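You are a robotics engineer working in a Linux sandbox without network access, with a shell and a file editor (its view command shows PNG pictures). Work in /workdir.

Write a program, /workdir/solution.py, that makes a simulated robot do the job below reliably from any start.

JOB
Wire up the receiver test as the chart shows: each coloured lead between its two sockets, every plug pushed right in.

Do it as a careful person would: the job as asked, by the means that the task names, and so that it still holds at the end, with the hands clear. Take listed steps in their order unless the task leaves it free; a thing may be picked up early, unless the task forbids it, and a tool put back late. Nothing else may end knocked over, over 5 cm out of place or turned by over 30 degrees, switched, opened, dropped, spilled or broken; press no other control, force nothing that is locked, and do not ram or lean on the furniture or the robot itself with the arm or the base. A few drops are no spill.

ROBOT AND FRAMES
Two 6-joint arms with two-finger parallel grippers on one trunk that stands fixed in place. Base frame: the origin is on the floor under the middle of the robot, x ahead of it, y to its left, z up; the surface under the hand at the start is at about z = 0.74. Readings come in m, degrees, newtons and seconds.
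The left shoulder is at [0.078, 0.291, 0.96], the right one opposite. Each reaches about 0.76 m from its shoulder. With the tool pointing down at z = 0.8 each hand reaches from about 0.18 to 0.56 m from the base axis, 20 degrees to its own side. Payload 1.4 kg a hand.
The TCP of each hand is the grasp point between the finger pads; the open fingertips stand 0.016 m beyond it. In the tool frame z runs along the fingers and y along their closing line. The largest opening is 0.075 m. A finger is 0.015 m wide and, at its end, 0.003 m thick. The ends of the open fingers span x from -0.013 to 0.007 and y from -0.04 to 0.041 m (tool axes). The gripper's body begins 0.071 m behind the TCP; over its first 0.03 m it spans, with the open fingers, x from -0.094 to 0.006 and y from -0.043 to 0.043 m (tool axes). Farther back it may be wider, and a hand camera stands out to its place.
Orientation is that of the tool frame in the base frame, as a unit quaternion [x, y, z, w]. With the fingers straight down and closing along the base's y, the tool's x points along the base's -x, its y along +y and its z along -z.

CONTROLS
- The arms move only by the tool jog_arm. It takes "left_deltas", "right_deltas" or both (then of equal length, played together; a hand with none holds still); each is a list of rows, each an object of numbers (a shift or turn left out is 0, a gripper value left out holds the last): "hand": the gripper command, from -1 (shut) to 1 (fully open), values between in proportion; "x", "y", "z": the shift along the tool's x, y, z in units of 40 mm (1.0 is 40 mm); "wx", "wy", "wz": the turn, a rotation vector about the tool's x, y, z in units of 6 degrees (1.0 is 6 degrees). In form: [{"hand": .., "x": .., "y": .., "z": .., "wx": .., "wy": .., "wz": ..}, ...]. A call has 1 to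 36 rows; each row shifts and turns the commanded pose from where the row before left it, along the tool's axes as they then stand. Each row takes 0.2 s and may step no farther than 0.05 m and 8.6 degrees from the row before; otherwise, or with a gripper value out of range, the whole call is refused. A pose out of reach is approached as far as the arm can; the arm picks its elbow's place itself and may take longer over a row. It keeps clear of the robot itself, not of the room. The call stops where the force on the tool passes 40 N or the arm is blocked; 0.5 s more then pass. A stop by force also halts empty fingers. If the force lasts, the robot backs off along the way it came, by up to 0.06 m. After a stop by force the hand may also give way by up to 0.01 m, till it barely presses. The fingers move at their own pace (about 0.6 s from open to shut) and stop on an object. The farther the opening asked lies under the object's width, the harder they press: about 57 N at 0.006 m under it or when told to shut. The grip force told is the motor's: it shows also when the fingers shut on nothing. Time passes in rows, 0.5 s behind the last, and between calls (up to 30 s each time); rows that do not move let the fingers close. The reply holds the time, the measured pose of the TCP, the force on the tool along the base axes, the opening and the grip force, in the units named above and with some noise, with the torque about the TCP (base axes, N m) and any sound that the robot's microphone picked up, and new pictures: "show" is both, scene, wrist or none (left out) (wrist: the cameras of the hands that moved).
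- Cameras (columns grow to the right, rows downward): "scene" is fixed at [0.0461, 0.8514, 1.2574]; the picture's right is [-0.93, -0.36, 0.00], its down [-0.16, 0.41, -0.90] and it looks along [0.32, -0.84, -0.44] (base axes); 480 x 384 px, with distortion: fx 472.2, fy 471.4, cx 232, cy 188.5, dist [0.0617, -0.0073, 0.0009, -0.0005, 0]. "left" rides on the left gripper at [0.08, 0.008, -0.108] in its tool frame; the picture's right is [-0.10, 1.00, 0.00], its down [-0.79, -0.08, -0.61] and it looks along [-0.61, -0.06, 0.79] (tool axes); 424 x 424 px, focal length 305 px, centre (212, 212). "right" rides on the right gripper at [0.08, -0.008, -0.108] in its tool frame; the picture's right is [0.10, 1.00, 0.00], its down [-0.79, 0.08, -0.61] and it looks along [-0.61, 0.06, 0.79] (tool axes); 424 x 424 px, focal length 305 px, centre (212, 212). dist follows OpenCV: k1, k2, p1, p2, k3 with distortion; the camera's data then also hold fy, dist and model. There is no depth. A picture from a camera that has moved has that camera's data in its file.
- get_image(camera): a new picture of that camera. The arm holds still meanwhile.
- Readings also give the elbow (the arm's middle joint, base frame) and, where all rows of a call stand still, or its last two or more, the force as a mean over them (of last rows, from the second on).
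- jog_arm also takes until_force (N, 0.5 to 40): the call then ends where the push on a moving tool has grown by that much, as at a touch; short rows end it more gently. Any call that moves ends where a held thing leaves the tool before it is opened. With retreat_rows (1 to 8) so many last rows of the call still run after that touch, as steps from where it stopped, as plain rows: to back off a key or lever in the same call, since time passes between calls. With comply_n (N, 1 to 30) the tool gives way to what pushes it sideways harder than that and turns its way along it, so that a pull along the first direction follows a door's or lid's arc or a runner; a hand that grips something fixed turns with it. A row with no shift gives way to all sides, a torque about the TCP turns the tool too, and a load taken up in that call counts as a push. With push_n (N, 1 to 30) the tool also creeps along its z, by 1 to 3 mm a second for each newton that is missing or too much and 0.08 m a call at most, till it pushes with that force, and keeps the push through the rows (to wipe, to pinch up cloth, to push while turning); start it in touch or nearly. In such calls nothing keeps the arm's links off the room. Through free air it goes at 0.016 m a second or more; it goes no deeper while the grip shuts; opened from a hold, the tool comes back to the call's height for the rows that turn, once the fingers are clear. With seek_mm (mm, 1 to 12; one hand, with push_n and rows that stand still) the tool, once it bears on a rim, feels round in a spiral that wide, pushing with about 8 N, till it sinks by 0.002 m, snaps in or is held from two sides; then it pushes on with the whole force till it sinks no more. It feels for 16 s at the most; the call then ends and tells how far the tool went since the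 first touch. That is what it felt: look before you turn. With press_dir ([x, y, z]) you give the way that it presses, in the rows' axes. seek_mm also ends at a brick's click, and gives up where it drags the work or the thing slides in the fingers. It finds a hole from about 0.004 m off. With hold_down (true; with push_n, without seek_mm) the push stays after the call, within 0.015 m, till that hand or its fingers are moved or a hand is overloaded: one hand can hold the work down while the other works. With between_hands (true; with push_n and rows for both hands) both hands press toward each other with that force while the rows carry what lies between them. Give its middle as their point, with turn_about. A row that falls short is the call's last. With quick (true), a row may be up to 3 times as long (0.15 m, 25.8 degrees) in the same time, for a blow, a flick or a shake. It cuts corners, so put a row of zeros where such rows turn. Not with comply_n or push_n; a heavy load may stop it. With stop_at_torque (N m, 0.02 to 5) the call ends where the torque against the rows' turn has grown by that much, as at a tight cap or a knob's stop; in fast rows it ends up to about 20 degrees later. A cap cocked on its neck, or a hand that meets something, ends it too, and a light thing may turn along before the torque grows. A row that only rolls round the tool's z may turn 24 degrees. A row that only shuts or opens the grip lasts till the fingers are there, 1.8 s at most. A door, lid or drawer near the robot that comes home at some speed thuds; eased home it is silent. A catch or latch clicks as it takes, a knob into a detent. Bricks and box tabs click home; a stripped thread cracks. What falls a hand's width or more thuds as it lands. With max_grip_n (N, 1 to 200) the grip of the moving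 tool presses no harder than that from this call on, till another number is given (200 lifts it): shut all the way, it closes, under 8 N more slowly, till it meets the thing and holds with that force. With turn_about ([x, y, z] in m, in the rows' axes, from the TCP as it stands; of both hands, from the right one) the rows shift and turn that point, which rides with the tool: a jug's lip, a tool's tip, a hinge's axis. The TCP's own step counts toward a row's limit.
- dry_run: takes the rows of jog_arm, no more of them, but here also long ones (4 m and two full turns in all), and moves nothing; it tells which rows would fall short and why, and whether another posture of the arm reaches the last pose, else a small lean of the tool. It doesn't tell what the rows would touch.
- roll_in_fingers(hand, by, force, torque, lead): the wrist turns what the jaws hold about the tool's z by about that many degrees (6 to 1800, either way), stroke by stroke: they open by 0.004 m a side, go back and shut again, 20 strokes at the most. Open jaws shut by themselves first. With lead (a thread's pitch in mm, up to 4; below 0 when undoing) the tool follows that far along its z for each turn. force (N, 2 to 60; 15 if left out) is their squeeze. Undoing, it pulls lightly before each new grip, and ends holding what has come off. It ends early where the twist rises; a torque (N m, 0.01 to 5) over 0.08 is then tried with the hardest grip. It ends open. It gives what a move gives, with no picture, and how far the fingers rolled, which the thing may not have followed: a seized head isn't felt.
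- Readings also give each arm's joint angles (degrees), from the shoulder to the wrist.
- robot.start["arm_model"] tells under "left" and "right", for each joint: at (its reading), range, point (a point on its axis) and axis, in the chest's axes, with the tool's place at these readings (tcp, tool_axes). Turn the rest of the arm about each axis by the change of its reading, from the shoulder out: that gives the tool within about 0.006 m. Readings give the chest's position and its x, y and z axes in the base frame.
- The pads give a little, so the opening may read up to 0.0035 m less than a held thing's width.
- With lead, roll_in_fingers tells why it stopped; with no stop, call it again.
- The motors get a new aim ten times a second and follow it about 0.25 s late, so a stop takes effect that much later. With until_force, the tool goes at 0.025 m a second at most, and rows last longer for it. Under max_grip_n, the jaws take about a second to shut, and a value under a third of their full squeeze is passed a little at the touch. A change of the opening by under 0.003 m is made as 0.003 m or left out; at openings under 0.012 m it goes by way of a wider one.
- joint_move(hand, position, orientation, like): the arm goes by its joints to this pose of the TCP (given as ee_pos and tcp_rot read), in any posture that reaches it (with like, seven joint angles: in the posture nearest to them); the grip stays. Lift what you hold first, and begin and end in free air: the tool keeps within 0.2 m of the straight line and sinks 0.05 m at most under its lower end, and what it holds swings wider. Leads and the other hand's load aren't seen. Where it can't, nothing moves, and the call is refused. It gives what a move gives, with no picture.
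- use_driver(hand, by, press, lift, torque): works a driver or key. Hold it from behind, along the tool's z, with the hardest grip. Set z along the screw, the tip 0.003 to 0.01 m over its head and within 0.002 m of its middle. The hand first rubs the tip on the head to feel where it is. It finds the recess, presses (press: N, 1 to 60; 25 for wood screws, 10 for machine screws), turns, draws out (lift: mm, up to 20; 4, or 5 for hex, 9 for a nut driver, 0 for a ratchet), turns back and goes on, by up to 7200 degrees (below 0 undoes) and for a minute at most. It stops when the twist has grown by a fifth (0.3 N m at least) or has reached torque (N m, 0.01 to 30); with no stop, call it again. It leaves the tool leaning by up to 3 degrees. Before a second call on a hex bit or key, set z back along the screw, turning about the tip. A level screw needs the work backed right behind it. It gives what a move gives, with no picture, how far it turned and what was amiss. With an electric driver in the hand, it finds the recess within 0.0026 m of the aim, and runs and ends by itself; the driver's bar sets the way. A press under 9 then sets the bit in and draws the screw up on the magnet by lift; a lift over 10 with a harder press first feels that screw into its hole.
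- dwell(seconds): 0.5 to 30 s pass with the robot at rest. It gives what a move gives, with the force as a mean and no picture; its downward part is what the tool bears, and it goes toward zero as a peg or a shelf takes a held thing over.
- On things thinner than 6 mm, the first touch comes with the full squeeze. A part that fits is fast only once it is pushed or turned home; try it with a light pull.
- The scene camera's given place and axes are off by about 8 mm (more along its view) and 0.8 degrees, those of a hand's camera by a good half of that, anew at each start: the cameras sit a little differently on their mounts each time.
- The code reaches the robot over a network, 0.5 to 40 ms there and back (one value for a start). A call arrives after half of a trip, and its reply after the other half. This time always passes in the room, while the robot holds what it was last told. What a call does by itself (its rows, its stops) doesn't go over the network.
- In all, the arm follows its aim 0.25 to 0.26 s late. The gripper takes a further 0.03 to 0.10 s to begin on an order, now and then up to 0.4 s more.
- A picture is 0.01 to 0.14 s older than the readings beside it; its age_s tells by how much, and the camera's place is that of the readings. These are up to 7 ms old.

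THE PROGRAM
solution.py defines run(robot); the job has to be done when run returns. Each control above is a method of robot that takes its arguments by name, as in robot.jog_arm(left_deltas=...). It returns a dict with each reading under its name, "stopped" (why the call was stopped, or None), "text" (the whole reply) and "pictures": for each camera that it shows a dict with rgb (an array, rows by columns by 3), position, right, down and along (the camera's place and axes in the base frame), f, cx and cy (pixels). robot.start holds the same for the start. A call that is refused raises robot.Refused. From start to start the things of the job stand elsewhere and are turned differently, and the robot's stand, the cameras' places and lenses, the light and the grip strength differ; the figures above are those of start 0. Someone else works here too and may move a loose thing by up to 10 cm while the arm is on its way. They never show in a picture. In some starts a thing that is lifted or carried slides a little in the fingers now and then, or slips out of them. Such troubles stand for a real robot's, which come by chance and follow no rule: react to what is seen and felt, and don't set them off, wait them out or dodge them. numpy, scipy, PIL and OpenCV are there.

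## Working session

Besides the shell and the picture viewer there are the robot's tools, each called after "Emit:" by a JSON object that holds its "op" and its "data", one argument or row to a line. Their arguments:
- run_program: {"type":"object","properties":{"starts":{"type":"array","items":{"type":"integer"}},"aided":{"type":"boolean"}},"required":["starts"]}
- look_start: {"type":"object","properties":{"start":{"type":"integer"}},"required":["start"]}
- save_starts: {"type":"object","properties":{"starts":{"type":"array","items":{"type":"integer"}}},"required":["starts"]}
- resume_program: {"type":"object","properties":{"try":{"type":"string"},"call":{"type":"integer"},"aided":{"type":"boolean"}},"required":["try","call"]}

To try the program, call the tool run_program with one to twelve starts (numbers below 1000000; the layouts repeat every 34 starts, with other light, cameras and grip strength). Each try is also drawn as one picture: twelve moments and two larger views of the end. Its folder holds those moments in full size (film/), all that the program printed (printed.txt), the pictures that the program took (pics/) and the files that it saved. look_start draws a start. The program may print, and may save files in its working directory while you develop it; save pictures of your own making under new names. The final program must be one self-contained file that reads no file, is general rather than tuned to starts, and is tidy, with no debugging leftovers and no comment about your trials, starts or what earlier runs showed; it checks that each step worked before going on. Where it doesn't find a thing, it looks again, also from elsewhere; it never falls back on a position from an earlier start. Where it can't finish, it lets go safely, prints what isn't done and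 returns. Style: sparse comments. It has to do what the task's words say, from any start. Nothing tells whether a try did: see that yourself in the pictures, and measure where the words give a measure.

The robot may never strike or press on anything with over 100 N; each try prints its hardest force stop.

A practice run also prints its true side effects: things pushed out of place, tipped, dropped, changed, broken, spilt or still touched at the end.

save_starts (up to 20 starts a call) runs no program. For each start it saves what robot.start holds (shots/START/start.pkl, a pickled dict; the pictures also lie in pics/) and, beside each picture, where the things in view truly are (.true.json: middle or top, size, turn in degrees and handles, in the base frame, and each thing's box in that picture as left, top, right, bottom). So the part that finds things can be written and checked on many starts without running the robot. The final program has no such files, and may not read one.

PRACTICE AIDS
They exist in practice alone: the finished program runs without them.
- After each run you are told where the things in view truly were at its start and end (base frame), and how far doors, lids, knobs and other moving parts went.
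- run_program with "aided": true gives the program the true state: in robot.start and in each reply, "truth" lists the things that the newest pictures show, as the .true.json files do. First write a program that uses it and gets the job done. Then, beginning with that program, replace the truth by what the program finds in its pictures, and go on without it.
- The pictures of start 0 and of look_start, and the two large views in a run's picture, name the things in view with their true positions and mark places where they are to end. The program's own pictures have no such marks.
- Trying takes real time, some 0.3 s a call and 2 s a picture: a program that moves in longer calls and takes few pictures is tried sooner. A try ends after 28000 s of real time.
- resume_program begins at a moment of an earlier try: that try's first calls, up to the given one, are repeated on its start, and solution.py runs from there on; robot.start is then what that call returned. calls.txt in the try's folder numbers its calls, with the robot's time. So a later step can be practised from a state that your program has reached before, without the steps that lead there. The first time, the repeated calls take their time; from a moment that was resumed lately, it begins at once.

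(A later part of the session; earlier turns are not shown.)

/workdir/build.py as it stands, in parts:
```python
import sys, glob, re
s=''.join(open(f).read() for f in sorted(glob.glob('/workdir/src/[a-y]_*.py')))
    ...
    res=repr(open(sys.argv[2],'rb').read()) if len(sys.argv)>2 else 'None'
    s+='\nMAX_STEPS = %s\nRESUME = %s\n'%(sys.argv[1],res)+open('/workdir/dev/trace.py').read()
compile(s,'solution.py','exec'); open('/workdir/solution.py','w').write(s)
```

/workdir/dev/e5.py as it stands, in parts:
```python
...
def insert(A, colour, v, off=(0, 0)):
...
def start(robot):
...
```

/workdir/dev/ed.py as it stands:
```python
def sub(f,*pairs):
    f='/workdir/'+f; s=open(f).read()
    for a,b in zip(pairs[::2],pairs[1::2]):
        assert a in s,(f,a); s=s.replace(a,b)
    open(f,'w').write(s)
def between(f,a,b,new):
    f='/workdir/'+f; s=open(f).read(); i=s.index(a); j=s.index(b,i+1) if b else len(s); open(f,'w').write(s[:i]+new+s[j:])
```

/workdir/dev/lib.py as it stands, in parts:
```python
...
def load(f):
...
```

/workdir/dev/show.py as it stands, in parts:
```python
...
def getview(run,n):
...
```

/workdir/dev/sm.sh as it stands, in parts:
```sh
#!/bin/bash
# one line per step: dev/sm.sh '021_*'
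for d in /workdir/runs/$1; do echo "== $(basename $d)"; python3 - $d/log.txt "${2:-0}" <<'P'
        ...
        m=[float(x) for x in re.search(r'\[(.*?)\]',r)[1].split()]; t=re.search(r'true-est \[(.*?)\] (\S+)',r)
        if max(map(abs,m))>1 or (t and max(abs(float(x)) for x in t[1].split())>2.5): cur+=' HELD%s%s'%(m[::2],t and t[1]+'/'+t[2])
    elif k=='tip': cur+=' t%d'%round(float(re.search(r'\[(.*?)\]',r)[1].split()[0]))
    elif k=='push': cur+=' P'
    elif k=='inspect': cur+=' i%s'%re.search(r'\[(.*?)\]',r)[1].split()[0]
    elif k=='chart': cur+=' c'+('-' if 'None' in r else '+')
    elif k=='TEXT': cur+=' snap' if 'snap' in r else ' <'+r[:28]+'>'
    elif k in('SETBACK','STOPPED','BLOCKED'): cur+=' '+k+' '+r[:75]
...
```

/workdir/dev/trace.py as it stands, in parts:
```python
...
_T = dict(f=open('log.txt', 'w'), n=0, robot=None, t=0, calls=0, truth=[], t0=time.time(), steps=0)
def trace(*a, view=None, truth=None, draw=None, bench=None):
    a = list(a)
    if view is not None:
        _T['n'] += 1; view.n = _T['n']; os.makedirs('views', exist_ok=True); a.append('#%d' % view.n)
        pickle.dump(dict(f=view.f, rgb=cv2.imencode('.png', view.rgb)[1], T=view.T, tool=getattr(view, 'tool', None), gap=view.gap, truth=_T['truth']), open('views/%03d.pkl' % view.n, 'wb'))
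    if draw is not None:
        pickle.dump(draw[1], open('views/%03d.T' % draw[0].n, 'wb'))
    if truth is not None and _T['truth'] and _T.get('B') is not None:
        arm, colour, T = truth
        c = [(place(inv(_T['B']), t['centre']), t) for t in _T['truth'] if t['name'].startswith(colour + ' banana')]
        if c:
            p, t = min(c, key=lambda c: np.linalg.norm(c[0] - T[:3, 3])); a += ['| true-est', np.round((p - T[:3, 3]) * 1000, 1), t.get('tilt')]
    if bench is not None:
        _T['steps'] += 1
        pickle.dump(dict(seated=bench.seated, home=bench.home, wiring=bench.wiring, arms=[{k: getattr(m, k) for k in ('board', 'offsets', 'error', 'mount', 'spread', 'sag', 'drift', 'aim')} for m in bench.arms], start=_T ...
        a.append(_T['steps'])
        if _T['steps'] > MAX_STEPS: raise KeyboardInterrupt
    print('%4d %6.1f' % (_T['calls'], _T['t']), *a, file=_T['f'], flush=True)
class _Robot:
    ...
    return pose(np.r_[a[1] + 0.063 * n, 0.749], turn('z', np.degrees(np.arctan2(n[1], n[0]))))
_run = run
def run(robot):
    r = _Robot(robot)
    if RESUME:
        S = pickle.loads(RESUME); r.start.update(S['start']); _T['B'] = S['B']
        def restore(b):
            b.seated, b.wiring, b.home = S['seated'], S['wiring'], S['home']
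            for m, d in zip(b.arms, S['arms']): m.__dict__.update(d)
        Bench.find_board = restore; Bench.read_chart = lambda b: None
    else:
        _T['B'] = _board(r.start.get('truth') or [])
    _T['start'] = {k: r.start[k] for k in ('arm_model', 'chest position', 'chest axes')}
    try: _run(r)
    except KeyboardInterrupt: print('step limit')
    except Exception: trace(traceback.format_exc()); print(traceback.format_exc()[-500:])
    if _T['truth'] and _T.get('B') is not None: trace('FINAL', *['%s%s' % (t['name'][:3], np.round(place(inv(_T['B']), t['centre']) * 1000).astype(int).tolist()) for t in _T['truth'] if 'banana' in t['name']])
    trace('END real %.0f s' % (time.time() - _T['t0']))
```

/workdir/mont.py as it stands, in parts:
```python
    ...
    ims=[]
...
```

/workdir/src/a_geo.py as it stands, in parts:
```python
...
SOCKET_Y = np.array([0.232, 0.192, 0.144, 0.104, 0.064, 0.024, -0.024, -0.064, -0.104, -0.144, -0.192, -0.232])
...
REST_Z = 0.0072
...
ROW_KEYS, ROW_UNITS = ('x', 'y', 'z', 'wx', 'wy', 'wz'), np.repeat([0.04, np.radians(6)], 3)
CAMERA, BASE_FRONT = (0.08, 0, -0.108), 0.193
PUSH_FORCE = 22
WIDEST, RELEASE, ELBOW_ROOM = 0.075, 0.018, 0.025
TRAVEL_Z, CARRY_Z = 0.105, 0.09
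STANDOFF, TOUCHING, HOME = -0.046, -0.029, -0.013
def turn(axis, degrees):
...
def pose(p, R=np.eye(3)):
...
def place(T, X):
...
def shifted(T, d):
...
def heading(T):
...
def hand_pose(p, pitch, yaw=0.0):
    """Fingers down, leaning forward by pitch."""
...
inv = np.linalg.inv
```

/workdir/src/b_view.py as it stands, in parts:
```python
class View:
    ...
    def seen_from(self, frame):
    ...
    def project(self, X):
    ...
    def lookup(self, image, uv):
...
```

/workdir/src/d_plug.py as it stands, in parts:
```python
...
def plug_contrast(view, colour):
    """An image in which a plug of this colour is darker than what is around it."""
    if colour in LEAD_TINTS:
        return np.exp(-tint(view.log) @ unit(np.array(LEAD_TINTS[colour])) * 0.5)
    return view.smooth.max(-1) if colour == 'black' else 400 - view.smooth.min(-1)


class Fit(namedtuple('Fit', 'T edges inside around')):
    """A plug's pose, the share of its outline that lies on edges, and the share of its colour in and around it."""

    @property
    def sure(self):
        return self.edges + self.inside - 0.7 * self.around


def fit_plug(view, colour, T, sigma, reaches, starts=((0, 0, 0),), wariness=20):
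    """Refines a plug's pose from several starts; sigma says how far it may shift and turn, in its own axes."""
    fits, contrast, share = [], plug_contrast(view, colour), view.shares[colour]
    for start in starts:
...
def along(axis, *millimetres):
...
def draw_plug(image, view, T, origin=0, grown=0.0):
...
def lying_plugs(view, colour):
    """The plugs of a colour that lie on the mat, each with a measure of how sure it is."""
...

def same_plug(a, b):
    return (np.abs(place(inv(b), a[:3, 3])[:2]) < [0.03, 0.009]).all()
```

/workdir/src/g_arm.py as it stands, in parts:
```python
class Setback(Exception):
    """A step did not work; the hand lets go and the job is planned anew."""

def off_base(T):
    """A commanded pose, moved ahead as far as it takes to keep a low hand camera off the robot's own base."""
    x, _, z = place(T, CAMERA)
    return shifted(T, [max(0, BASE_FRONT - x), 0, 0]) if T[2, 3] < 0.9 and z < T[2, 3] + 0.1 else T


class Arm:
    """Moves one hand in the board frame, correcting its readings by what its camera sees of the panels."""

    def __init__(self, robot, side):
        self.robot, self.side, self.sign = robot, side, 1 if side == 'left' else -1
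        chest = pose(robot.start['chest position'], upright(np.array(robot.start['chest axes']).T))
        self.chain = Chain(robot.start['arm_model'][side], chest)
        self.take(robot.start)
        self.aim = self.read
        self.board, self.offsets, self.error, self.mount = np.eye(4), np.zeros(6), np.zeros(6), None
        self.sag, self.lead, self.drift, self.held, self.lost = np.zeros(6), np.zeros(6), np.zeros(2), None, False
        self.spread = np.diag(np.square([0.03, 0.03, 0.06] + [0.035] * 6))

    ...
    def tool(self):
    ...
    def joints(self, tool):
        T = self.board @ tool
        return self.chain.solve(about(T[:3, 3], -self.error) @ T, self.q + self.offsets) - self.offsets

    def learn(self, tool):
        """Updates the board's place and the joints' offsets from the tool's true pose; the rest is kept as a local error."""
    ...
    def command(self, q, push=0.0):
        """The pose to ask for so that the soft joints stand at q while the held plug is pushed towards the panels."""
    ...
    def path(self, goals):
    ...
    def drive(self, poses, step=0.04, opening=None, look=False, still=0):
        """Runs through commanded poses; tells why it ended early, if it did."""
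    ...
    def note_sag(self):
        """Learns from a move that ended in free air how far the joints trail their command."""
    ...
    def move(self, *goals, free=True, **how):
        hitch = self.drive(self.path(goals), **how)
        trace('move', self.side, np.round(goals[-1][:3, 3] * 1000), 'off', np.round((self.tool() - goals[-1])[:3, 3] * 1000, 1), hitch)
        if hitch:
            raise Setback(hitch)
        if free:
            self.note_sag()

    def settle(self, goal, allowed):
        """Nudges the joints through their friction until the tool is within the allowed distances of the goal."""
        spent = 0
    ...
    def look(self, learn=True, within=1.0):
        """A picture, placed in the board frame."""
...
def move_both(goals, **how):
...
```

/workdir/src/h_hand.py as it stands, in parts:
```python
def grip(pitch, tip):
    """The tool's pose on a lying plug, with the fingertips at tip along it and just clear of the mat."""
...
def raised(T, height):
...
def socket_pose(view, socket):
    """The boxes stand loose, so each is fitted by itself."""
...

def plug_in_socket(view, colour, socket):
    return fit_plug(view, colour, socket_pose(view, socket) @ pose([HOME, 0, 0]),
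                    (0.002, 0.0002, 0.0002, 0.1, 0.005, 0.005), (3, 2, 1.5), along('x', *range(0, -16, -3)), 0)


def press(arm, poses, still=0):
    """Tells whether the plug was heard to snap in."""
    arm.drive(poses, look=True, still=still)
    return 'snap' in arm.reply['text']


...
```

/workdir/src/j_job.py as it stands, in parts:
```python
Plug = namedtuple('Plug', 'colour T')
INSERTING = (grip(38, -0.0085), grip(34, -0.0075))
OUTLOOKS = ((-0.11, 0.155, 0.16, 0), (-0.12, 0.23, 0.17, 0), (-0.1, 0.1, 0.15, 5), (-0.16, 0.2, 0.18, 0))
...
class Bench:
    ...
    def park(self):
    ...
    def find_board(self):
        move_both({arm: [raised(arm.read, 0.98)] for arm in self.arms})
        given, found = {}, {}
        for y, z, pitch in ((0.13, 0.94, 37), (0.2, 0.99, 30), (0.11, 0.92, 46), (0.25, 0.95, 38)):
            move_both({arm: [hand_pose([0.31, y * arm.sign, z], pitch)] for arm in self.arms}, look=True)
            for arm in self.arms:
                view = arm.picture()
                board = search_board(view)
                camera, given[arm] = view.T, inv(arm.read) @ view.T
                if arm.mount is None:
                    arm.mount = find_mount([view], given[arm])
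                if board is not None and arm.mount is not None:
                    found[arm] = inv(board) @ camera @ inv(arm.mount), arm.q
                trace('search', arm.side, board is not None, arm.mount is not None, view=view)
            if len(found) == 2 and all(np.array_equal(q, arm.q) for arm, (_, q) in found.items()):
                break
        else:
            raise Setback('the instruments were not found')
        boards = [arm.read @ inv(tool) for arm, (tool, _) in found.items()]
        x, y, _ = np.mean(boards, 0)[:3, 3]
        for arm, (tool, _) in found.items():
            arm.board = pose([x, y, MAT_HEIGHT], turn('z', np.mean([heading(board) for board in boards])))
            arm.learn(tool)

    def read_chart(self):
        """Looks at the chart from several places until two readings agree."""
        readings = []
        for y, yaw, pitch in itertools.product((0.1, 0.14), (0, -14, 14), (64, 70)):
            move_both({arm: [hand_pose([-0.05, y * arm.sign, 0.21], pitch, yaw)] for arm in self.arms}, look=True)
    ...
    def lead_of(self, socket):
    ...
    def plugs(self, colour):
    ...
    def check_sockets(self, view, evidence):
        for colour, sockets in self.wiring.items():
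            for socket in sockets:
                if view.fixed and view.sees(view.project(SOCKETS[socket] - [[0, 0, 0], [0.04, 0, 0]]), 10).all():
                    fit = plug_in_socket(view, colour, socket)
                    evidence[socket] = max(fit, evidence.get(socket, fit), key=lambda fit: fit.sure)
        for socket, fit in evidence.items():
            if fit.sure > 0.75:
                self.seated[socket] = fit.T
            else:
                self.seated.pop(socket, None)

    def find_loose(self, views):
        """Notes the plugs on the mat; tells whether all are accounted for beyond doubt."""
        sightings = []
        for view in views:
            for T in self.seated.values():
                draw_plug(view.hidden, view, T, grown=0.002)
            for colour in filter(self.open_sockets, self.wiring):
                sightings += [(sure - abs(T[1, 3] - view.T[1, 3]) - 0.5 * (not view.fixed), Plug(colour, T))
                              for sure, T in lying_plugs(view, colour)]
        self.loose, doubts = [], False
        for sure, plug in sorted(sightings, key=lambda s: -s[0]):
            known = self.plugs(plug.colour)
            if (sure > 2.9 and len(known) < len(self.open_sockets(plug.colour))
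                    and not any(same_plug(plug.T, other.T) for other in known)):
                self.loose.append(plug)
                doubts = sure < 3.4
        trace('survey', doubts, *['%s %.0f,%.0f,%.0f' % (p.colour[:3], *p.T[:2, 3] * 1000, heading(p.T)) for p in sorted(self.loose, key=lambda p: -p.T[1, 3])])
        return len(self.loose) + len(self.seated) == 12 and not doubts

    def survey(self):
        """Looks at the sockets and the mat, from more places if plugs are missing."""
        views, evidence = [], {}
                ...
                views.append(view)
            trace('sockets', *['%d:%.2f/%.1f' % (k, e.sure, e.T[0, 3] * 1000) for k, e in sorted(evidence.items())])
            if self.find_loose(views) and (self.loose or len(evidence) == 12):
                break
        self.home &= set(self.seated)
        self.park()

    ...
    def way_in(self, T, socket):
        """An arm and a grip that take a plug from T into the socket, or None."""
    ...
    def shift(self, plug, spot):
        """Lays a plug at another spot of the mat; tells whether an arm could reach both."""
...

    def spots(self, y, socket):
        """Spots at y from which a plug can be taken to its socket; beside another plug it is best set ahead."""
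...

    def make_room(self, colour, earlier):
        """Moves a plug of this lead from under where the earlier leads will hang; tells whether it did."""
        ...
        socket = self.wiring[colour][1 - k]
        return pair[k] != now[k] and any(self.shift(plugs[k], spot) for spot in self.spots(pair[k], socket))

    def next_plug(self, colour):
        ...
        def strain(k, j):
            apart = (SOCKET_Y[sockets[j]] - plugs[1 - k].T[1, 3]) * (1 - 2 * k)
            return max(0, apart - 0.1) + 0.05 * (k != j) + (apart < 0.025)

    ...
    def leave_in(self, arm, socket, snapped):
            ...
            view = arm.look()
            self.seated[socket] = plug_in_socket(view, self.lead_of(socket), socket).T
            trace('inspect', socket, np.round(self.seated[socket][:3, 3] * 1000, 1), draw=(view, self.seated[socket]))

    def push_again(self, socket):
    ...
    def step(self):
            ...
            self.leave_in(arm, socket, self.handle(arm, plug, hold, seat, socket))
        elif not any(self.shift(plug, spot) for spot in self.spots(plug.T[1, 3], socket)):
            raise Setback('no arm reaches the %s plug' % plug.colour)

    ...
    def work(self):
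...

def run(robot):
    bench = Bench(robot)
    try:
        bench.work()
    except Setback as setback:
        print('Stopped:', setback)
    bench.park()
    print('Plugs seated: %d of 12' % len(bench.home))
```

```bash
cd /workdir; cat > dev/t34.py <<'E'
# lying_plugs on survey views vs truth
import sys,re,collections,time; sys.path.insert(0,'dev')
from show import *
import lib; lib.trace=lambda *a,**k:None
E=[]; F=[]; t0=time.time(); cnt=0
for run in sorted(sum([glob.glob('runs/'+g) for g in sys.argv[2:]],[])):
    if 'start38' in run: continue
    pend=[]; views=[]
    for l in open(run+'/log.txt'):
        w=l.split()
        if len(w)<3: continue
        if w[2]=='look': pend.append((int(w[-1][1:]),w[4]=='True'))
        if w[2]=='survey': views+=pend[-2:]
        if w[2]=='STEP':
            S=pickle.load(open(run+'/state%02d.pkl'%int(w[3]),'rb'))
            for n,fx in views[:2] if int(w[3])%int(sys.argv[1])==0 else []:
                v=getview(run,n); cnt+=1
                for T in S['seated'].values(): draw_plug(v.hidden,v,T,grown=0.002)
                for c in ('red','black','yellow','green','blue'):
                    if all(s in S['seated'] for s in S['wiring'][c]): continue
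                    tr=[place(inv(S['B']),t['centre']) for t in v.truth if t['name']==c+' banana plug']
                    for sure,T in lying_plugs(v,c):
                        d=min((p-T[:3,3] for p in tr),key=np.linalg.norm,default=np.ones(3))*1000
                        E.append((sure,np.linalg.norm(d[:2])))
                        if sure>2.9 and np.linalg.norm(d[:2])>4 and tr: print(run[5:],n,c,'%.2f'%sure,np.round(T[:2,3]*1000),round(heading(T)),np.round(d))
            views=[]
E=np.array(E); g=E[:,1]<4; print(cnt,'views',time.time()-t0,'good',g.sum(),np.round(np.percentile(E[g,0],[0,1,5,50]),2),'bad',(~g).sum(),np.round(np.percentile(E[~g,0],[50,90,100]),2))
E
python3 dev/t34.py 3 '026_*' '022_*' | tail -40
```

```text
026_start74 87 red 3.69 [-69. 304.] -1 [ 7.  0. -0.]
026_start74 88 blue 3.75 [-67. -86.] -9 [ 7. -0. -0.]
026_start79 21 red 3.56 [-70. 304.] 0 [ 7.  0. -0.]
026_start79 21 yellow 3.11 [-67. 136.] -178 [ 4. -0. -0.]
026_start79 21 yellow 3.12 [-67. 194.] 178 [ 4. -0. -0.]
026_start79 22 green 3.84 [ -70. -194.] 2 [ 7.  0. -0.]
026_start79 22 blue 3.67 [-69. -26.] 0 [ 6.  0. -0.]
026_start79 39 black 2.91 [-33. 106.] -29 [-7.  7. -0.]
026_start79 39 black 2.93 [-33. 106.] -29 [-7.  7. -0.]
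026_start79 39 black 3.07 [-56. 116.] -13 [17. -2. -0.]
026_start79 39 yellow 3.08 [-67. 136.] -178 [ 4. -0. -0.]
026_start79 39 yellow 3.09 [-67. 194.] 177 [ 4. -0. -0.]
026_start79 64 yellow 3.29 [-60. 184.] -139 [ 3.  5. -0.]
026_start79 65 blue 3.80 [-46. -90.] -10 [ 4. -1. -0.]
026_start79 91 black 3.74 [-46.  90.] 12 [ 7.  2. -0.]
026_start79 92 blue 3.84 [ -49. -115.] 2 [ 8.  1. -0.]
026_start79 137 blue 3.85 [-46. -90.] -10 [ 5. -1. -0.]
026_start79 156 blue 3.86 [-46. -90.] -10 [ 5. -1. -0.]
026_start86 19 red 3.72 [-70. 246.] 0 [ 7.  0. -0.]
026_start86 19 yellow 3.07 [-67. 136.] -176 [ 4.  0. -0.]
026_start86 19 yellow 2.91 [-73. 194.] 178 [10.  1. -0.]
026_start86 41 red 3.74 [-69. 303.] 0 [ 7.  1. -0.]
026_start86 41 red 3.77 [-68. 246.] 1 [ 4.  1. -0.]
026_start86 64 red 3.80 [-69. 246.] 0 [ 6.  0. -0.]
026_start86 85 red 3.76 [-69. 246.] 0 [ 7.  1. -0.]
026_start86 85 red 3.19 [-72. 303.] 0 [10.  1. -0.]
026_start86 105 red 3.38 [-71. 303.] 1 [ 9.  1. -0.]
026_start87 19 black 3.26 [-50. 113.] -7 [ 8. -1. -0.]
026_start87 19 yellow 3.12 [-67. 136.] -178 [ 4.  0. -0.]
026_start87 19 yellow 3.25 [-67. 194.] 179 [ 5. -0. -0.]
026_start87 20 blue 3.78 [-69. -26.] 0 [ 5.  0. -0.]
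026_start87 20 blue 3.75 [-68. -84.] -1 [ 6. -0. -0.]
026_start87 45 red 3.53 [-69. 304.] 0 [ 6.  0. -0.]
026_start87 127 blue 3.81 [-67. -90.] -12 [ 8. -1. -0.]
026_start93 19 red 3.98 [-67. 304.] 0 [ 4.  0. -0.]
026_start93 19 yellow 2.96 [-69. 137.] -179 [ 6. -1. -0.]
026_start93 20 blue 3.66 [-68. -26.] 0 [ 5.  0. -0.]
026_start93 86 red 3.78 [-69. 304.] 0 [ 6.  0. -0.]
026_start93 110 blue 3.83 [-67. -87.] -10 [ 6. -2. -0.]
214 views 87.57147097587585 good 1653 [2.22 3.75 3.92 4.46] bad 229 [3.15 3.8  3.98]
```

```bash
cd /workdir; python3 - <<'E'
import sys; sys.path.insert(0,'dev')
from ed import *
sub('dev/t34.py',"""                    for sure,T in lying_plugs(v,c):
""","""                    kept=[]
                    for sure,T in sorted(lying_plugs(v,c),key=lambda p:-p[0]):
                        if any(same_plug(T,o) for o in kept): continue
                        kept.append(T)
""")
E
python3 dev/t34.py 3 '026_*' '022_*' | tail -40
```

```text
022_start41 56 black 3.00 [-16.  80.] 6 [-31.   5.  -0.]
022_start43 29 blue 2.91 [-68. -26.] -179 [ 5. -0. -0.]
022_start52 161 blue 3.39 [ -46. -115.] 11 [ 6.  1. -0.]
022_start56 85 blue 3.36 [ -49. -106.] 6 [ 7.  2. -0.]
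022_start59 68 black 3.24 [-103.  124.] 167 [ 43. -37.  -0.]
022_start67 49 black 3.22 [-130.  131.] 167 [ 69. -41.  -0.]
026_start79 39 black 3.07 [-56. 116.] -13 [17. -2. -0.]
026_start87 19 black 3.26 [-50. 113.] -7 [ 8. -1. -0.]
214 views 96.49555897712708 good 623 [2.22 3.8  4.02 4.51] bad 53 [1.88 3.06 3.39]
```

```bash
cd /workdir; grep -h ' sockets ' runs/026_*/log.txt | python3 -c "
import sys,re,numpy as np,collections
R=collections.defaultdict(list)
for l in sys.stdin:
    for k,s,x in re.findall(r'(\d+):(-?[\d.]+)/(-?[\d.]+)',l): R[int(k)].append((float(s),float(x)))
for k in sorted(R):
    a=np.array(R[k]); g=a[:,0]>.75
    print(k,(~g).sum(),np.round(np.percentile(a[~g,0],[50,95,100]),2),g.sum(),np.round(np.percentile(a[g,0],[0,5,50]),2),np.round(np.percentile(a[g,1],[0,2,50,98,100]),1))
"; python3 -c "
import pickle;S=pickle.load(open('shots/0/start.pkl','rb'));print(S['arm_model']['left']['range'],S['arm_model']['right']['range'])"
```

```text
0 141 [0.04 0.15 0.15] 52 [1.28 1.35 1.44] [-13.4 -13.3 -12.6 -12.3 -12.2]
1 21 [0.44 0.5  0.5 ] 7 [1.29 1.29 1.33] [-14.9 -14.9 -14.2 -12.5 -12.4]
2 124 [0.4  0.51 0.58] 84 [1.09 1.12 1.41] [-21.1 -20.8 -13.5 -11.8 -11.7]
3 51 [0.01 0.1  0.14] 17 [1.51 1.51 1.54] [-13.3 -13.3 -12.4 -11.9 -11.9]
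4 54 [0.07 0.18 0.19] 139 [0.97 1.04 1.28] [-15.7 -15.5 -12.2 -11.7 -11.6]
5 103 [0.2  0.23 0.24] 106 [1.09 1.23 1.45] [-13.9 -13.8 -13.  -12.3 -12.3]
6 70 [0.05 0.18 0.18] 133 [1.   1.07 1.34] [-13.6 -13.4 -12.5 -12.  -11.9]
7 56 [0.01 0.05 0.09] 114 [1.17 1.22 1.34] [-15.5 -14.9 -13.  -12.1 -12. ]
8 71 [0.09 0.15 0.17] 17 [1.52 1.54 1.66] [-13.4 -13.4 -12.9 -12.3 -12.3]
9 137 [0.18 0.3  0.37] 72 [1.21 1.32 1.43] [-14.7 -14.7 -13.6 -13.  -12.9]
10 51 [0.25 0.37 0.48] 13 [1.36 1.37 1.61] [-14.3 -14.3 -13.7 -13.6 -13.6]
11 139 [0.04 0.13 0.17] 34 [1.49 1.54 1.64] [-13.1 -13.1 -12.7 -12.3 -12.3]
[[-148.0, 173.0], [-88.0, 118.0], [0.0, 0.0], [2.0, 175.0], [-88.0, 88.0], [2.0, 178.0], [-118.0, 118.0]] [[-148.0, 173.0], [-88.0, 118.0], [0.0, 0.0], [2.0, 175.0], [-88.0, 88.0], [2.0, 178.0], [-118.0, 118.0]]
```

```bash
cd /workdir; cat > /tmp/e.py <<'E'
import sys; sys.path.insert(0,'/workdir/dev')
from ed import *
sub('src/a_geo.py',"CAMERA, BASE_FRONT = (0.08, 0, -0.108), 0.193\n","CAMERA, CAMERA_ROOM = (0.08, 0, -0.108), 0.028\nBASE_FRONT, BASE_TOP = 0.165, 0.85\n")
between('src/g_arm.py','def off_base','class Arm','''def off_base(T, front=BASE_FRONT):
    """A pose, moved ahead as far as it takes to keep a low hand camera off the robot's own base."""
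    x, _, z = place(T, CAMERA)
    return shifted(T, [max(0, front + CAMERA_ROOM - x), 0, 0]) if T[2, 3] < 0.9 and z < T[2, 3] + 0.1 else T


''')
sub('src/g_arm.py',"""        T = self.board @ tool
        return self.chain""","""        T = off_base(self.board @ tool, place(self.board, self.base_edge)[0] + 0.002)
        return self.chain""",
"""        self.spread = np.diag""","""        self.base_edge = np.array([-1.0, 0, 0])
        self.spread = np.diag""",
"""        if free:
            self.note_sag()
""","""        if free:
            self.note_sag()
            if np.linalg.norm((self.tool() - goals[-1])[:3, 3]) > 0.018:
                raise Setback('the hand is held up by something')
""",
"""        return view


def play""","""        return view

    def find_base(self):
        \"\"\"Places the front edge of the robot's own base on the board, by a picture from above it.\"\"\"
        view = self.look().seen_from(inv(self.board))
        xs, ys = BASE_FRONT + np.arange(-0.032, 0.032, 0.0005), view.T[1, 3] + np.linspace(-0.04, 0.04, 17)
        shade = view.lookup(view.log, view.project(np.stack(np.meshgrid(xs, ys, BASE_TOP), -1)[:, :, 0]))
        changes = np.linalg.norm(np.median(shade[:, 4:] - shade[:, :-4], 0), axis=-1) > 0.15
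        x = xs[changes.argmax() + 4] if changes.any() else BASE_FRONT + 0.01
        self.base_edge = place(inv(self.board), [x, ys.mean(), BASE_TOP])
        trace('base', self.side, round(x * 1000, 1), changes.any(), edge=self.base_edge)


def play""")
sub('dev/trace.py','draw=None, bench=None):\n    a = list(a)\n','''draw=None, bench=None, edge=None):
    a = list(a)
    if edge is not None and _T.get('B') is not None: a += ['true x', round(place(_T['B'], edge)[0] * 1000, 1)]
''',"'drift', 'aim')","'drift', 'aim', 'base_edge')")
sub('src/j_job.py',"""            arm.learn(tool)

""","""            arm.learn(tool)
        move_both({arm: [inv(arm.board) @ hand_pose([0.235, 0.16 * arm.sign, 0.98], -18)] for arm in self.arms}, look=True)
        for arm in self.arms:
            arm.find_base()

""",'INSERTING = (grip(38, -0.0085), grip(34, -0.0075))','INSERTING = (grip(38, -0.0085), grip(34, -0.0075), grip(30, -0.0085))')
between('src/h_hand.py','def plug_in_socket','def press','''def plug_in_socket(view, colour, socket):
    """The fit of a plug of this colour in the socket, and how far it stands out from being home."""
    home = socket_pose(view, socket) @ pose([HOME, 0, 0])
    fit = fit_plug(view, colour, home, (0.002, 0.0002, 0.0002, 0.1, 0.005, 0.005), (3, 2, 1.5),
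                   along('x', *range(0, -16, -3)), 12)
    return fit, (home - fit.T)[0, 3]


''')
between('src/j_job.py',"                    fit = plug_in_socket(view, colour, socket)","    def find_loose","""                    evidence.setdefault(socket, []).append(plug_in_socket(view, colour, socket))
        for socket, sightings in evidence.items():
            fit, _ = max(sightings, key=lambda sighting: sighting[0].sure)
            if fit.sure > SURELY_IN:
                self.seated[socket] = fit.T
            else:
                self.seated.pop(socket, None)

""")
sub('src/j_job.py',"""*['%d:%.2f/%.1f' % (k, e.sure, e.T[0, 3] * 1000) for k, e in sorted(evidence.items())]""","""*['%d:%.2f/%.1f' % (k, e[-1][0].sure, e[-1][1] * 1000) for k, e in sorted(evidence.items())]""",
"""        self.home &= set(self.seated)
""","""        self.home -= {socket for socket, sightings in evidence.items()
                      if all(fit.sure <= SURELY_IN or proud > 0.0055 for fit, proud in sightings)}
""","""            self.seated[socket] = plug_in_socket(view, self.lead_of(socket), socket).T
            trace('inspect', socket, np.round(self.seated[socket][:3, 3] * 1000, 1), draw=(view, self.seated[socket]))
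""","""            fit, proud = plug_in_socket(view, self.lead_of(socket), socket)
            self.seated[socket] = fit.T
            if self.pushes[socket] > 1 and fit.sure > SURELY_IN and proud < 0.002:
                self.home.add(socket)
            trace('inspect', socket, np.round([proud * 1000, fit.sure], 2), draw=(view, fit.T))
""")
sub('src/a_geo.py','PUSH_FORCE = 22\n','PUSH_FORCE = 22\nSURELY_IN = 0.75\n')
between('src/j_job.py','    def spots','    def make_room','''    def spots(self, plug, y, socket):
        """Free spots at y from which a plug can be taken to its socket; beside another plug it is best set ahead."""
        others = [other for other in self.loose if other is not plug]
        close = any(0.01 < abs(other.T[1, 3] - y) < 0.03 and other.colour != plug.colour for other in others)
        straight = [(x, 0) for x in ((-0.04, -0.062) if close else (-0.062, -0.05, -0.039))]
        for x, yaw in straight + [(-0.036, 28), (-0.036, -28)]:
            spot = pose([x, y, REST_Z], turn('z', yaw))
            free = all(apart(spot, other.T) > 0.015 for other in others)
            if free and self.way_in(shifted(spot, [-0.005, 0, 0]), socket):
                yield spot

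''')
sub('src/j_job.py','self.spots(pair[k], socket)','self.spots(plugs[k], pair[k], socket)',
"""        elif not any(self.shift(plug, spot) for spot in self.spots(plug.T[1, 3], socket)):
""","""        elif not any(self.shift(plug, spot) for y in self.lanes(plug, socket) for spot in self.spots(plug, y, socket)):
""","""    def make_room""","""    def lanes(self, plug, socket):
        y = np.clip(plug.T[1, 3], SOCKET_Y[socket] - 0.1, SOCKET_Y[socket] + 0.1)
        return y + np.sign(SOCKET_Y[socket] - y) * np.array([0, 0.012, -0.012, 0.028, -0.028, 0.05])

    def make_room""",'apart = (SOCKET_Y','pull = (SOCKET_Y','max(0, apart - 0.1) + 0.05 * (k != j) + (apart < 0.025)','max(0, pull - 0.1) + 0.05 * (k != j) + (pull < 0.025)')
sub('src/d_plug.py','def same_plug','''def apart(a, b):
    """The least distance between the axes of two plugs."""
    axis = along('x', *range(-30, 31, 5))
    return np.linalg.norm(place(a, axis)[:, None] - place(b, axis), axis=-1).min()


def same_plug''')
between('src/j_job.py','def run(robot)',None,'''def run(robot):
    bench = Bench(robot)
    try:
        bench.work()
    except Setback as setback:
        print('Stopped: %s.' % setback)
    bench.park()
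    for socket in sorted(set(range(12)) - bench.home):
        print('Not done: socket %d from the left has %s.'
              % (socket + 1, 'a plug that may not be right in' if socket in bench.seated else 'no plug'))
    print('%d of 12 plugs are pushed home.' % len(bench.home))
''')
# dev troubles
sub('dev/trace.py','_run = run\n','''_rng = np.random.default_rng()
def _troubles():
    global carry, push
    _carry, _push = carry, push
    def carry(arm, colour, goal):
        if _rng.random() < DROPS:
            t = _rng.random(); a = raised(arm.tool(), CARRY_Z); b = raised(goal, CARRY_Z)
            arm.move(a, shifted(a, t * (b - a)[:3, 3]), step=0.025); trace('DROP', round(t, 2))
            arm.drive([], opening=0.03, still=2); arm.drive([], opening=0, still=1)
        return _carry(arm, colour, goal)
    def push(arm, hole, tip, rock):
        global PUSH_FORCE
        if rock < 1: _T['weak'] = _rng.random() < WEAK
        if _T['weak']:
            trace('WEAK'); return press(arm, [arm.command(arm.q, f) for f in (4, 8, 11, 11, 8, 2)])
        return _push(arm, hole, tip, rock)
_run = run
''',"    r = _Robot(robot)\n","    r = _Robot(robot); _troubles()\n")
sub('build.py',"import sys, glob, re","import sys, glob, re, os","""+open('/workdir/dev/trace.py')""","""+'DROPS = %s\\nWEAK = %s\\n'%(os.environ.get('DROPS',0),os.environ.get('WEAK',0))+open('/workdir/dev/trace.py')""")
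sub('dev/sm.sh',"    elif k=='push': cur+=' P'\n","    elif k=='push': cur+=' P'\n    elif k in('DROP','WEAK'): cur+=' '+k\n    elif k=='base': cur+=' base'+w[-1]\n","""r'c-|SETBACK|STOPPED|BLOCKED|AGAIN|HELD|<|END|Trace| s\\S+ s|(t-?\\d+ .*){4}|P.*P'""","""r'base|DROP|WEAK|SETBACK|STOPPED|BLOCKED|AGAIN|HELD|<|END|Trace|(t-?\\d+ .*){4}| P .* P '""","max(map(abs,m))>1 or (t and max(abs(float(x)) for x in t[1].split())>2.5)","max(map(abs,m))>2 or (t and max(abs(float(x)) for x in t[1].split())>4)")
E
python3 /tmp/e.py; DROPS=0.25 WEAK=0.2 python3 build.py 45
```

```text
(no output)
```

Emit:
{"op": "run_program", "data": {
  "starts": [106,113,110,104],
  "aided": true
}}

```text
start 106: the program ran to its end; ended at 873 s after 632 calls; force stops 0; side effects: none; picture: runs/028_start106/film.png
truly, at the start (base frame, m): red test lead middle [0.236, 0.353, 0.753]; red banana plug middle [0.323, 0.383, 0.756], turned -89.0 degrees; red banana plug middle [0.324, 0.325, 0.756], turned -89.0 degrees; black test lead middle [0.239, 0.133, 0.753]; black banana plug middle [0.326, 0.163, 0.756], turned -89.0 degrees; black banana plug middle [0.327, 0.105, 0.756], turned -89.0 degrees; yellow test lead middle [0.238, 0.243, 0.753]; yellow banana plug middle [0.325, 0.273, 0.756], turned -89.0 degrees; yellow banana plug middle [0.325, 0.215, 0.756], turned -89.0 degrees; green test lead middle [0.242, -0.087, 0.753]; green banana plug middle [0.329, -0.057, 0.756], turned -89.0 degrees; green banana plug middle [0.33, -0.115, 0.756], turned -89.0 degrees; blue test lead middle [0.24, 0.023, 0.753]; blue banana plug middle [0.328, 0.053, 0.756], turned -89.0 degrees; blue banana plug middle [0.328, -0.005, 0.756], turned -89.0 degrees; white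 test lead middle [0.243, -0.197, 0.753]
truly, at the end (base frame, m): red test lead middle [0.306, 0.247, 0.792]; red banana plug middle [0.38, 0.184, 0.802], turned -90.0 degrees; red banana plug middle [0.378, 0.31, 0.802], turned -89.0 degrees; black test lead middle [0.295, 0.231, 0.791]; black banana plug middle [0.379, 0.27, 0.802], turned -89.0 degrees; black banana plug middle [0.379, 0.224, 0.802], turned -89.0 degrees; yellow test lead middle [0.307, 0.096, 0.788]; yellow banana plug middle [0.381, 0.056, 0.802], turned -90.0 degrees; yellow banana plug middle [0.38, 0.144, 0.802], turned -89.0 degrees; green test lead middle [0.306, 0.062, 0.792]; green banana plug middle [0.382, 0.016, 0.802], turned -90.0 degrees; green banana plug middle [0.381, 0.104, 0.802], turned -89.0 degrees; blue test lead middle [0.301, -0.089, 0.793]; blue banana plug middle [0.382, -0.024, 0.802], turned -89.0 degrees; blue banana plug middle [0.384, -0.152, 0.802], turned -89.0 degrees; white test lead middle [0.302, -0.096, 0.778]
12 of 12 plugs are pushed home.

start 113: the program ran to its end; ended at 465 s after 351 calls; force stops 0; side effects: none; picture: runs/028_start113/film.png
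truly, at the start (base frame, m): red test lead middle [0.235, 0.236, 0.753]; red banana plug middle [0.322, 0.266, 0.756], turned -89.0 degrees; red banana plug middle [0.323, 0.208, 0.756], turned -89.0 degrees; black test lead middle [0.239, 0.016, 0.753]; black banana plug middle [0.326, 0.046, 0.756], turned -89.0 degrees; black banana plug middle [0.327, -0.012, 0.756], turned -89.0 degrees; yellow test lead middle [0.237, 0.126, 0.753]; yellow banana plug middle [0.324, 0.156, 0.756], turned -89.0 degrees; yellow banana plug middle [0.325, 0.098, 0.756], turned -89.0 degrees; green test lead middle [0.243, -0.204, 0.753]; green banana plug middle [0.33, -0.174, 0.756], turned -89.0 degrees; green banana plug middle [0.331, -0.232, 0.756], turned -89.0 degrees; blue test lead middle [0.241, -0.094, 0.753]; blue banana plug middle [0.328, -0.064, 0.756], turned -89.0 degrees; blue banana plug middle [0.329, -0.122, 0.756], turned -89.0 degrees; white test lead middle [0.244, -0.314, 0.753]
truly, at the end (base frame, m): red test lead middle [0.235, 0.236, 0.753]; red banana plug middle [0.322, 0.266, 0.756], turned -89.0 degrees; red banana plug middle [0.323, 0.208, 0.756], turned -89.0 degrees; black test lead middle [0.288, 0.13, 0.792]; black banana plug middle [0.375, 0.155, 0.802], turned -89.0 degrees; black banana plug middle [0.375, 0.108, 0.802], turned -90.0 degrees; yellow test lead middle [0.303, -0.021, 0.789]; yellow banana plug middle [0.378, -0.061, 0.802], turned -90.0 degrees; yellow banana plug middle [0.377, 0.027, 0.802], turned -89.0 degrees; green test lead middle [0.303, -0.055, 0.793]; green banana plug middle [0.379, -0.101, 0.802], turned -89.0 degrees; green banana plug middle [0.377, -0.013, 0.802], turned -89.0 degrees; blue test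 lead middle [0.265, -0.138, 0.753]; blue banana plug middle [0.352, -0.13, 0.756], turned -101.0 degrees; blue banana plug middle [0.352, -0.15, 0.756], turned -83.0 degrees; white test lead middle [0.252, -0.301, 0.753]
Stopped: the white plug is not where it was.
Not done: socket 1 from the left has no plug.
Not done: socket 4 from the left has no plug.
Not done: socket 9 from the left has no plug.
Not done: socket 10 from the left has no plug.
Not done: socket 11 from the left has no plug.
Not done: socket 12 from the left has no plug.
6 of 12 plugs are pushed home.

start 110: the program ran to its end; ended at 651 s after 425 calls; force stops 0; side effects: none; picture: runs/028_start110/film.png
truly, at the start (base frame, m): red test lead middle [0.344, 0.351, 0.753]; red banana plug middle [0.431, 0.381, 0.756], turned -89.0 degrees; red banana plug middle [0.432, 0.323, 0.756], turned -89.0 degrees; black test lead middle [0.348, 0.131, 0.753]; black banana plug middle [0.435, 0.161, 0.756], turned -89.0 degrees; black banana plug middle [0.436, 0.103, 0.756], turned -89.0 degrees; yellow test lead middle [0.346, 0.241, 0.753]; yellow banana plug middle [0.433, 0.271, 0.756], turned -89.0 degrees; yellow banana plug middle [0.434, 0.213, 0.756], turned -89.0 degrees; green test lead middle [0.351, -0.089, 0.753]; green banana plug middle [0.438, -0.059, 0.756], turned -89.0 degrees; green banana plug middle [0.439, -0.117, 0.756], turned -89.0 degrees; blue test lead middle [0.349, 0.021, 0.753]; blue banana plug middle [0.436, 0.051, 0.756], turned -89.0 degrees; blue banana plug middle [0.437, -0.007, 0.756], turned -89.0 degrees; white test lead middle [0.353, -0.199, 0.753]
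truly, at the end (base frame, m): red test lead middle [0.414, 0.243, 0.798]; red banana plug middle [0.487, 0.182, 0.802], turned -89.0 degrees; red banana plug middle [0.485, 0.31, 0.802], turned -88.0 degrees; black test lead middle [0.401, 0.244, 0.786]; black banana plug middle [0.486, 0.27, 0.802], turned -89.0 degrees; black banana plug middle [0.487, 0.222, 0.802], turned -89.0 degrees; yellow test lead middle [0.415, 0.093, 0.789]; yellow banana plug middle [0.49, 0.054, 0.802], turned -89.0 degrees; yellow banana plug middle [0.488, 0.142, 0.802], turned -89.0 degrees; green test lead middle [0.414, 0.06, 0.792]; green banana plug middle [0.49, 0.014, 0.802], turned -90.0 degrees; green banana plug middle [0.489, 0.102, 0.802], turned -89.0 degrees; blue test lead middle [0.41, -0.092, 0.79]; blue banana plug middle [0.491, -0.026, 0.802], turned -88.0 degrees; blue banana plug middle [0.492, -0.154, 0.802], turned -89.0 degrees; white test lead middle [0.405, -0.091, 0.79]
12 of 12 plugs are pushed home.

start 104: the program ran to its end; ended at 515 s after 334 calls; force stops 0; side effects: none; picture: runs/028_start104/film.png
truly, at the start (base frame, m): red test lead middle [0.381, 0.364, 0.753]; red banana plug middle [0.469, 0.393, 0.756], turned -90.0 degrees; red banana plug middle [0.468, 0.335, 0.756], turned -90.0 degrees; black test lead middle [0.38, 0.144, 0.753]; black banana plug middle [0.468, 0.173, 0.756], turned -90.0 degrees; black banana plug middle [0.468, 0.115, 0.756], turned -90.0 degrees; yellow test lead middle [0.381, 0.254, 0.753]; yellow banana plug middle [0.468, 0.283, 0.756], turned -90.0 degrees; yellow banana plug middle [0.468, 0.225, 0.756], turned -90.0 degrees; green test lead middle [0.379, -0.076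, 0.753]; green banana plug middle [0.467, -0.047, 0.756], turned -90.0 degrees; green banana plug middle [0.467, -0.105, 0.756], turned -90.0 degrees; blue test lead middle [0.38, 0.034, 0.753]; blue banana plug middle [0.467, 0.063, 0.756], turned -90.0 degrees; blue banana plug middle [0.467, 0.005, 0.756], turned -90.0 degrees; white test lead middle [0.379, -0.186, 0.753]
truly, at the end (base frame, m): red test lead middle [0.447, 0.258, 0.792]; red banana plug middle [0.521, 0.193, 0.802], turned -91.0 degrees; red banana plug middle [0.521, 0.32, 0.802], turned -90.0 degrees; black test lead middle [0.436, 0.242, 0.791]; black banana plug middle [0.521, 0.28, 0.802], turned -90.0 degrees; black banana plug middle [0.521, 0.232, 0.802], turned -90.0 degrees; yellow test lead middle [0.446, 0.105, 0.789]; yellow banana plug middle [0.52, 0.064, 0.802], turned -91.0 degrees; yellow banana plug middle [0.52, 0.152, 0.802], turned -90.0 degrees; green test lead middle [0.445, 0.072, 0.792]; green banana plug middle [0.52, 0.025, 0.802], turned -91.0 degrees; green banana plug middle [0.52, 0.112, 0.802], turned -90.0 degrees; blue test lead middle [0.438, -0.079, 0.789]; blue banana plug middle [0.52, -0.016, 0.802], turned -90.0 degrees; blue banana plug middle [0.519, -0.144, 0.802], turned -90.0 degrees; white test lead middle [0.433, -0.079, 0.79]
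12 of 12 plugs are pushed home.
```

```bash
cd /workdir; dev/sm.sh '028_*' 1 | cut -c1-210
```

```text
== 028_start104
 nofix#3 base160.0 nofix#4 base158.7 c+ c+ s12
3@40 SHIFT blue -63 -84 -40 -112 R 0 g(-1,-1) DROP SETBACK the blue plug slipped out s12
8@123 SEAT green -58 -188 -41 5 L g(4,1) SETBACK the fingers did not close well on the green plug s8 s9
9@136 SEAT green -58 -192 -44 5 L g(2,1) t-3 t6 P t8 P t9 P snap s8
10@153 SEAT black -45 112 -8 1 L g(0,1) t4 P STOPPED stopped in row 12 (left hand): the arm was blocked; the commanded pose is n snap s7
11@167 SEAT black -56 96 -29 2 L g(-2,-1) DROP SETBACK the black plug slipped out s7
12@182 SEAT black -42 113 -25 2 L g(1,0) DROP SETBACK the black plug slipped out s7
15@231 SEAT white -58 -295 -49 10 R nofix#107 nofix#108 g(1,0) DROP SETBACK the white plug slipped out s5
17@263 SEAT red -65 246 0 0 L g(1,0) t-3 t1 t-2 t4 P snap s3
21@333
334 515.0 END real 903 s
== 028_start106
 <left hand out of reach, appr> base166.1 base164.5 c+ c+ s12
5@75 SHIFT yellow -63 136 -40 136 L 0 g(0,0) DROP SETBACK the yellow plug slipped out s12
6@92 SEAT yellow -51 133 19 4 L g(1,0) t-1 t-1 t6 WEAK t9 WEAK t10 WEAK t10 i4.48 s11
7@111 AGAIN 4 L g(0,0) t9 P snap s11
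8@124 SEAT yellow -57 188 42 6 L g(0,-1) DROP SETBACK the yellow plug slipped out s11
9@139 SEAT yellow -47 167 35 6 L g(-1,0) DROP SETBACK the yellow plug slipped out s11
10@156 SEAT yellow -33 147 26 6 L g(1,0) t9 WEAK t10 WEAK t10 WEAK t10 i8.21 s10
11@174 AGAIN 6 L g(-1,0) t8 P snap s10
13@208 SEAT green -51 -133 -2 7 L g(0,-1) t7 WEAK t8 WEAK t8 WEAK t8 i3.72 s9
14@226 AGAIN 7 L g(-1,-1) t12 P snap s9
17@274 SEAT black -37 94 -23 2 L g(1,0) t2 WEAK t3 t-4 t0 t-2 t3 P snap s6
19@311 SEAT white -49 -243 -2 9 L g(1,0) t9 WEAK t10 WEAK t10 WEAK t10 i7.22 s5
20@330 AGAIN 9 R g(-1,-2) t11 P snap s5
21@347 SEAT white -59 -295 -49 10 R nofix#160 nofix#161 g(1,0) t-2 t-1 t0 t6 P snap s4
23@380 SEAT red -39 245 7 0 L g(1,2) t3 P STOPPED stopped in row 12 (left hand): the arm was blocked; the commanded pose is n snap <left hand out of reach, appr> s3
24@394 SHIFT red -61 300 -39 204 L 0 nofix#184 g(6,3) SETBACK the fingers did not close well on the red plug s3
25@410 AGAIN 0 L g(-1,0) t14 P t19 P t19 P t19 i-0.3 s3
26@428 AGAIN 0 L nofix#199 g(1,1) t20 P t17 P t20 P t20 i-0.51 s3
27@447 SEAT red -60 307 28 3 L nofix#208 nofix#209 g(-1,0) DROP SETBACK the red plug slipped out s3
28@462 SEAT red -30 258 -15 3 L g(-4,-1) SETBACK the fingers did not close well on the red plug s3
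29@473 SEAT red -30 259 -10 3 L g(-3,0) t0 t0 t3 P t13 P t14 P snap s2
30@491 SEAT blue -45 -105 9 11 R g(0,-1) t-1 t0 t0 t5 P snap s1
31@509 SEAT blue -50 -91 42 8 R nofix#240 g(1,2) DROP SETBACK the blue plug slipped out s1
32@528 SEAT blue -45 -106 42 8 R BLOCKED [ 5.6 7.3 11.7] BLOCKED [ 4.4 6.9 11.8] BLOCKED [ 4.6 6.9 10.5] SETBACK the fingers do not get down beside the blue plug s1
33@546 SEAT blue -45 -107 42 8 R BLOCKED [ 6.1 6.3 11.3] BLOCKED [ 4.6 6.8 12.8] BLOCKED [ 5.1 7.3 11.3] SETBACK the fingers do not get down beside the blue plug s1
34@563 SEAT blue -44 -108 42 8 R BLOCKED [2.8 6.2 3.9] BLOCKED [0.4 4.6 4. ] BLOCKED [0.7 4.4 3.7] SETBACK the fingers do not get down beside the blue plug s1
35@583 SEAT blue -44 -108 41 8 R BLOCKED [3.8 6.8 4.8] BLOCKED [1.8 5. 4.1] BLOCKED [1. 4.4 3.6] SETBACK the fingers do not get down beside the blue plug s1
36@604 SEAT blue -44 -108 41 8 R BLOCKED [2.3 3.6 4.9] BLOCKED [0.6 2.5 3.1] g(3,0) HELD[0.0, 0.0]4.4 0.8 0.7/90 t9 P snap s0 s0 s0
37@631
632 873.3 END real 1604 s
== 028_start110
 nofix#3 base160.3 nofix#4 base158.9 c+ c+ s12
5@79 SEAT yellow -63 136 0 4 L g(-1,1) HELD[-0.0, 0.6]-5.4 0.7 3. /90 t3 P STOPPED stopped in row 18 (left hand): the arm was blocked; the commanded pose is n t-9 t9 P t14 P t16 P snap s11
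7@114 SEAT green -64 -136 1 7 R g(1,0) DROP SETBACK the green plug slipped out s8 s9 s9 s9
8@134 SEAT green -33 -85 1 7 R g(0,0) DROP <heard: thud> SETBACK the green plug slipped out s10
9@151 SEAT green -48 -69 9 7 L BLOCKED [ 3.4 -2.7 8.8] BLOCKED [ 0.5 -0.4 7.9] BLOCKED [ 3. -3.7 7.1] SETBACK the fingers do not get down beside the green plug s9 s10
10@173 SEAT green -49 -68 7 7 L BLOCKED [ 3.7 -2. 9. ] BLOCKED [ 3. -2.3 8. ] BLOCKED [ 1.3 -1.1 8.1] SETBACK the fingers do not get down beside the green plug s9 s10
11@195 SEAT green -49 -68 7 7 L g(2,2) DROP SETBACK the green plug slipped out s9 s10
17@301 SEAT white -58 -296 -49 10 R nofix#144 nofix#145 g(-1,-1) t-7 t-1 t1 t3 P snap s4
18@318 SEAT red -65 246 0 0 L g(3,0) HELD[0.0, 0.3] 4.3 -0.2 2. /89 t-3 t-2 t0 t0 t6 P snap s3
19@340 SEAT red -62 303 23 3 L nofix#165 nofix#166 g(0,-1) t10 WEAK t10 WEAK t10 WEAK t10 i3.14 s2
20@359 AGAIN 3 L g(0,-2) t13 WEAK t13 WEAK t13 WEAK t13 i3.53 s2
21@375 AGAIN 3 L g(-1,-2) t12 P snap s2
23@407 SEAT blue -55 -96 44 8 R g(0,-1) HELD[0.0, 0.1]4.3 0.4 0.9/90 t8 P snap s0 s0 s0
24@424
425 650.7 END real 1144 s
== 028_start113
 base164.6 base165.1 c- c+ c- c+ s12
7@107 SEAT yellow -56 188 42 6 L g(0,0) DROP SETBACK the yellow plug slipped out s? s11
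11@167 SEAT green -57 -187 -40 5 R g(0,0) HELD[-0.0, 2.2]0. 0.2 0.4/91 t-1 t6 P snap s8
13@196 SEAT black -39 99 -22 2 L g(-1,-1) DROP SETBACK the black plug slipped out s7
14@211 SEAT black -32 108 -26 2 L g(-1,0) t4 WEAK t5 t-4 t4 P snap s6
16@243 SEAT white -52 -244 -4 9 R SETBACK the white plug is not where it was s5 s6
17@253 SEAT white -52 -244 -4 9 R SETBACK the white plug is not where it was s5 s6
18@263 SEAT white -52 -244 -3 9 R SETBACK the white plug is not where it was s5 s6
19@273 SEAT white -52 -244 -3 9 R SETBACK the white plug is not where it was s5 s6
20@283 SEAT white -52 -244 -3 9 R SETBACK the white plug is not where it was s5 s6
21@293 SEAT white -52 -244 -5 9 R SETBACK the white plug is not where it was s5 s6
22@303 SEAT white -52 -244 -4 9 R SETBACK the white plug is not where it was s5 s6
23@313 SEAT white -52 -244 -5 9 R SETBACK the white plug is not where it was s5 s6
24@323 SEAT white -52 -244 -4 9 R SETBACK the white plug is not where it was s5 s6
25@333 SEAT white -52 -244 -3 9 R SETBACK the white plug is not where it was s5 s6
26@343 SEAT white -52 -244 -6 9 R SETBACK the white plug is not where it was
351 464.6 END real 697 s
```

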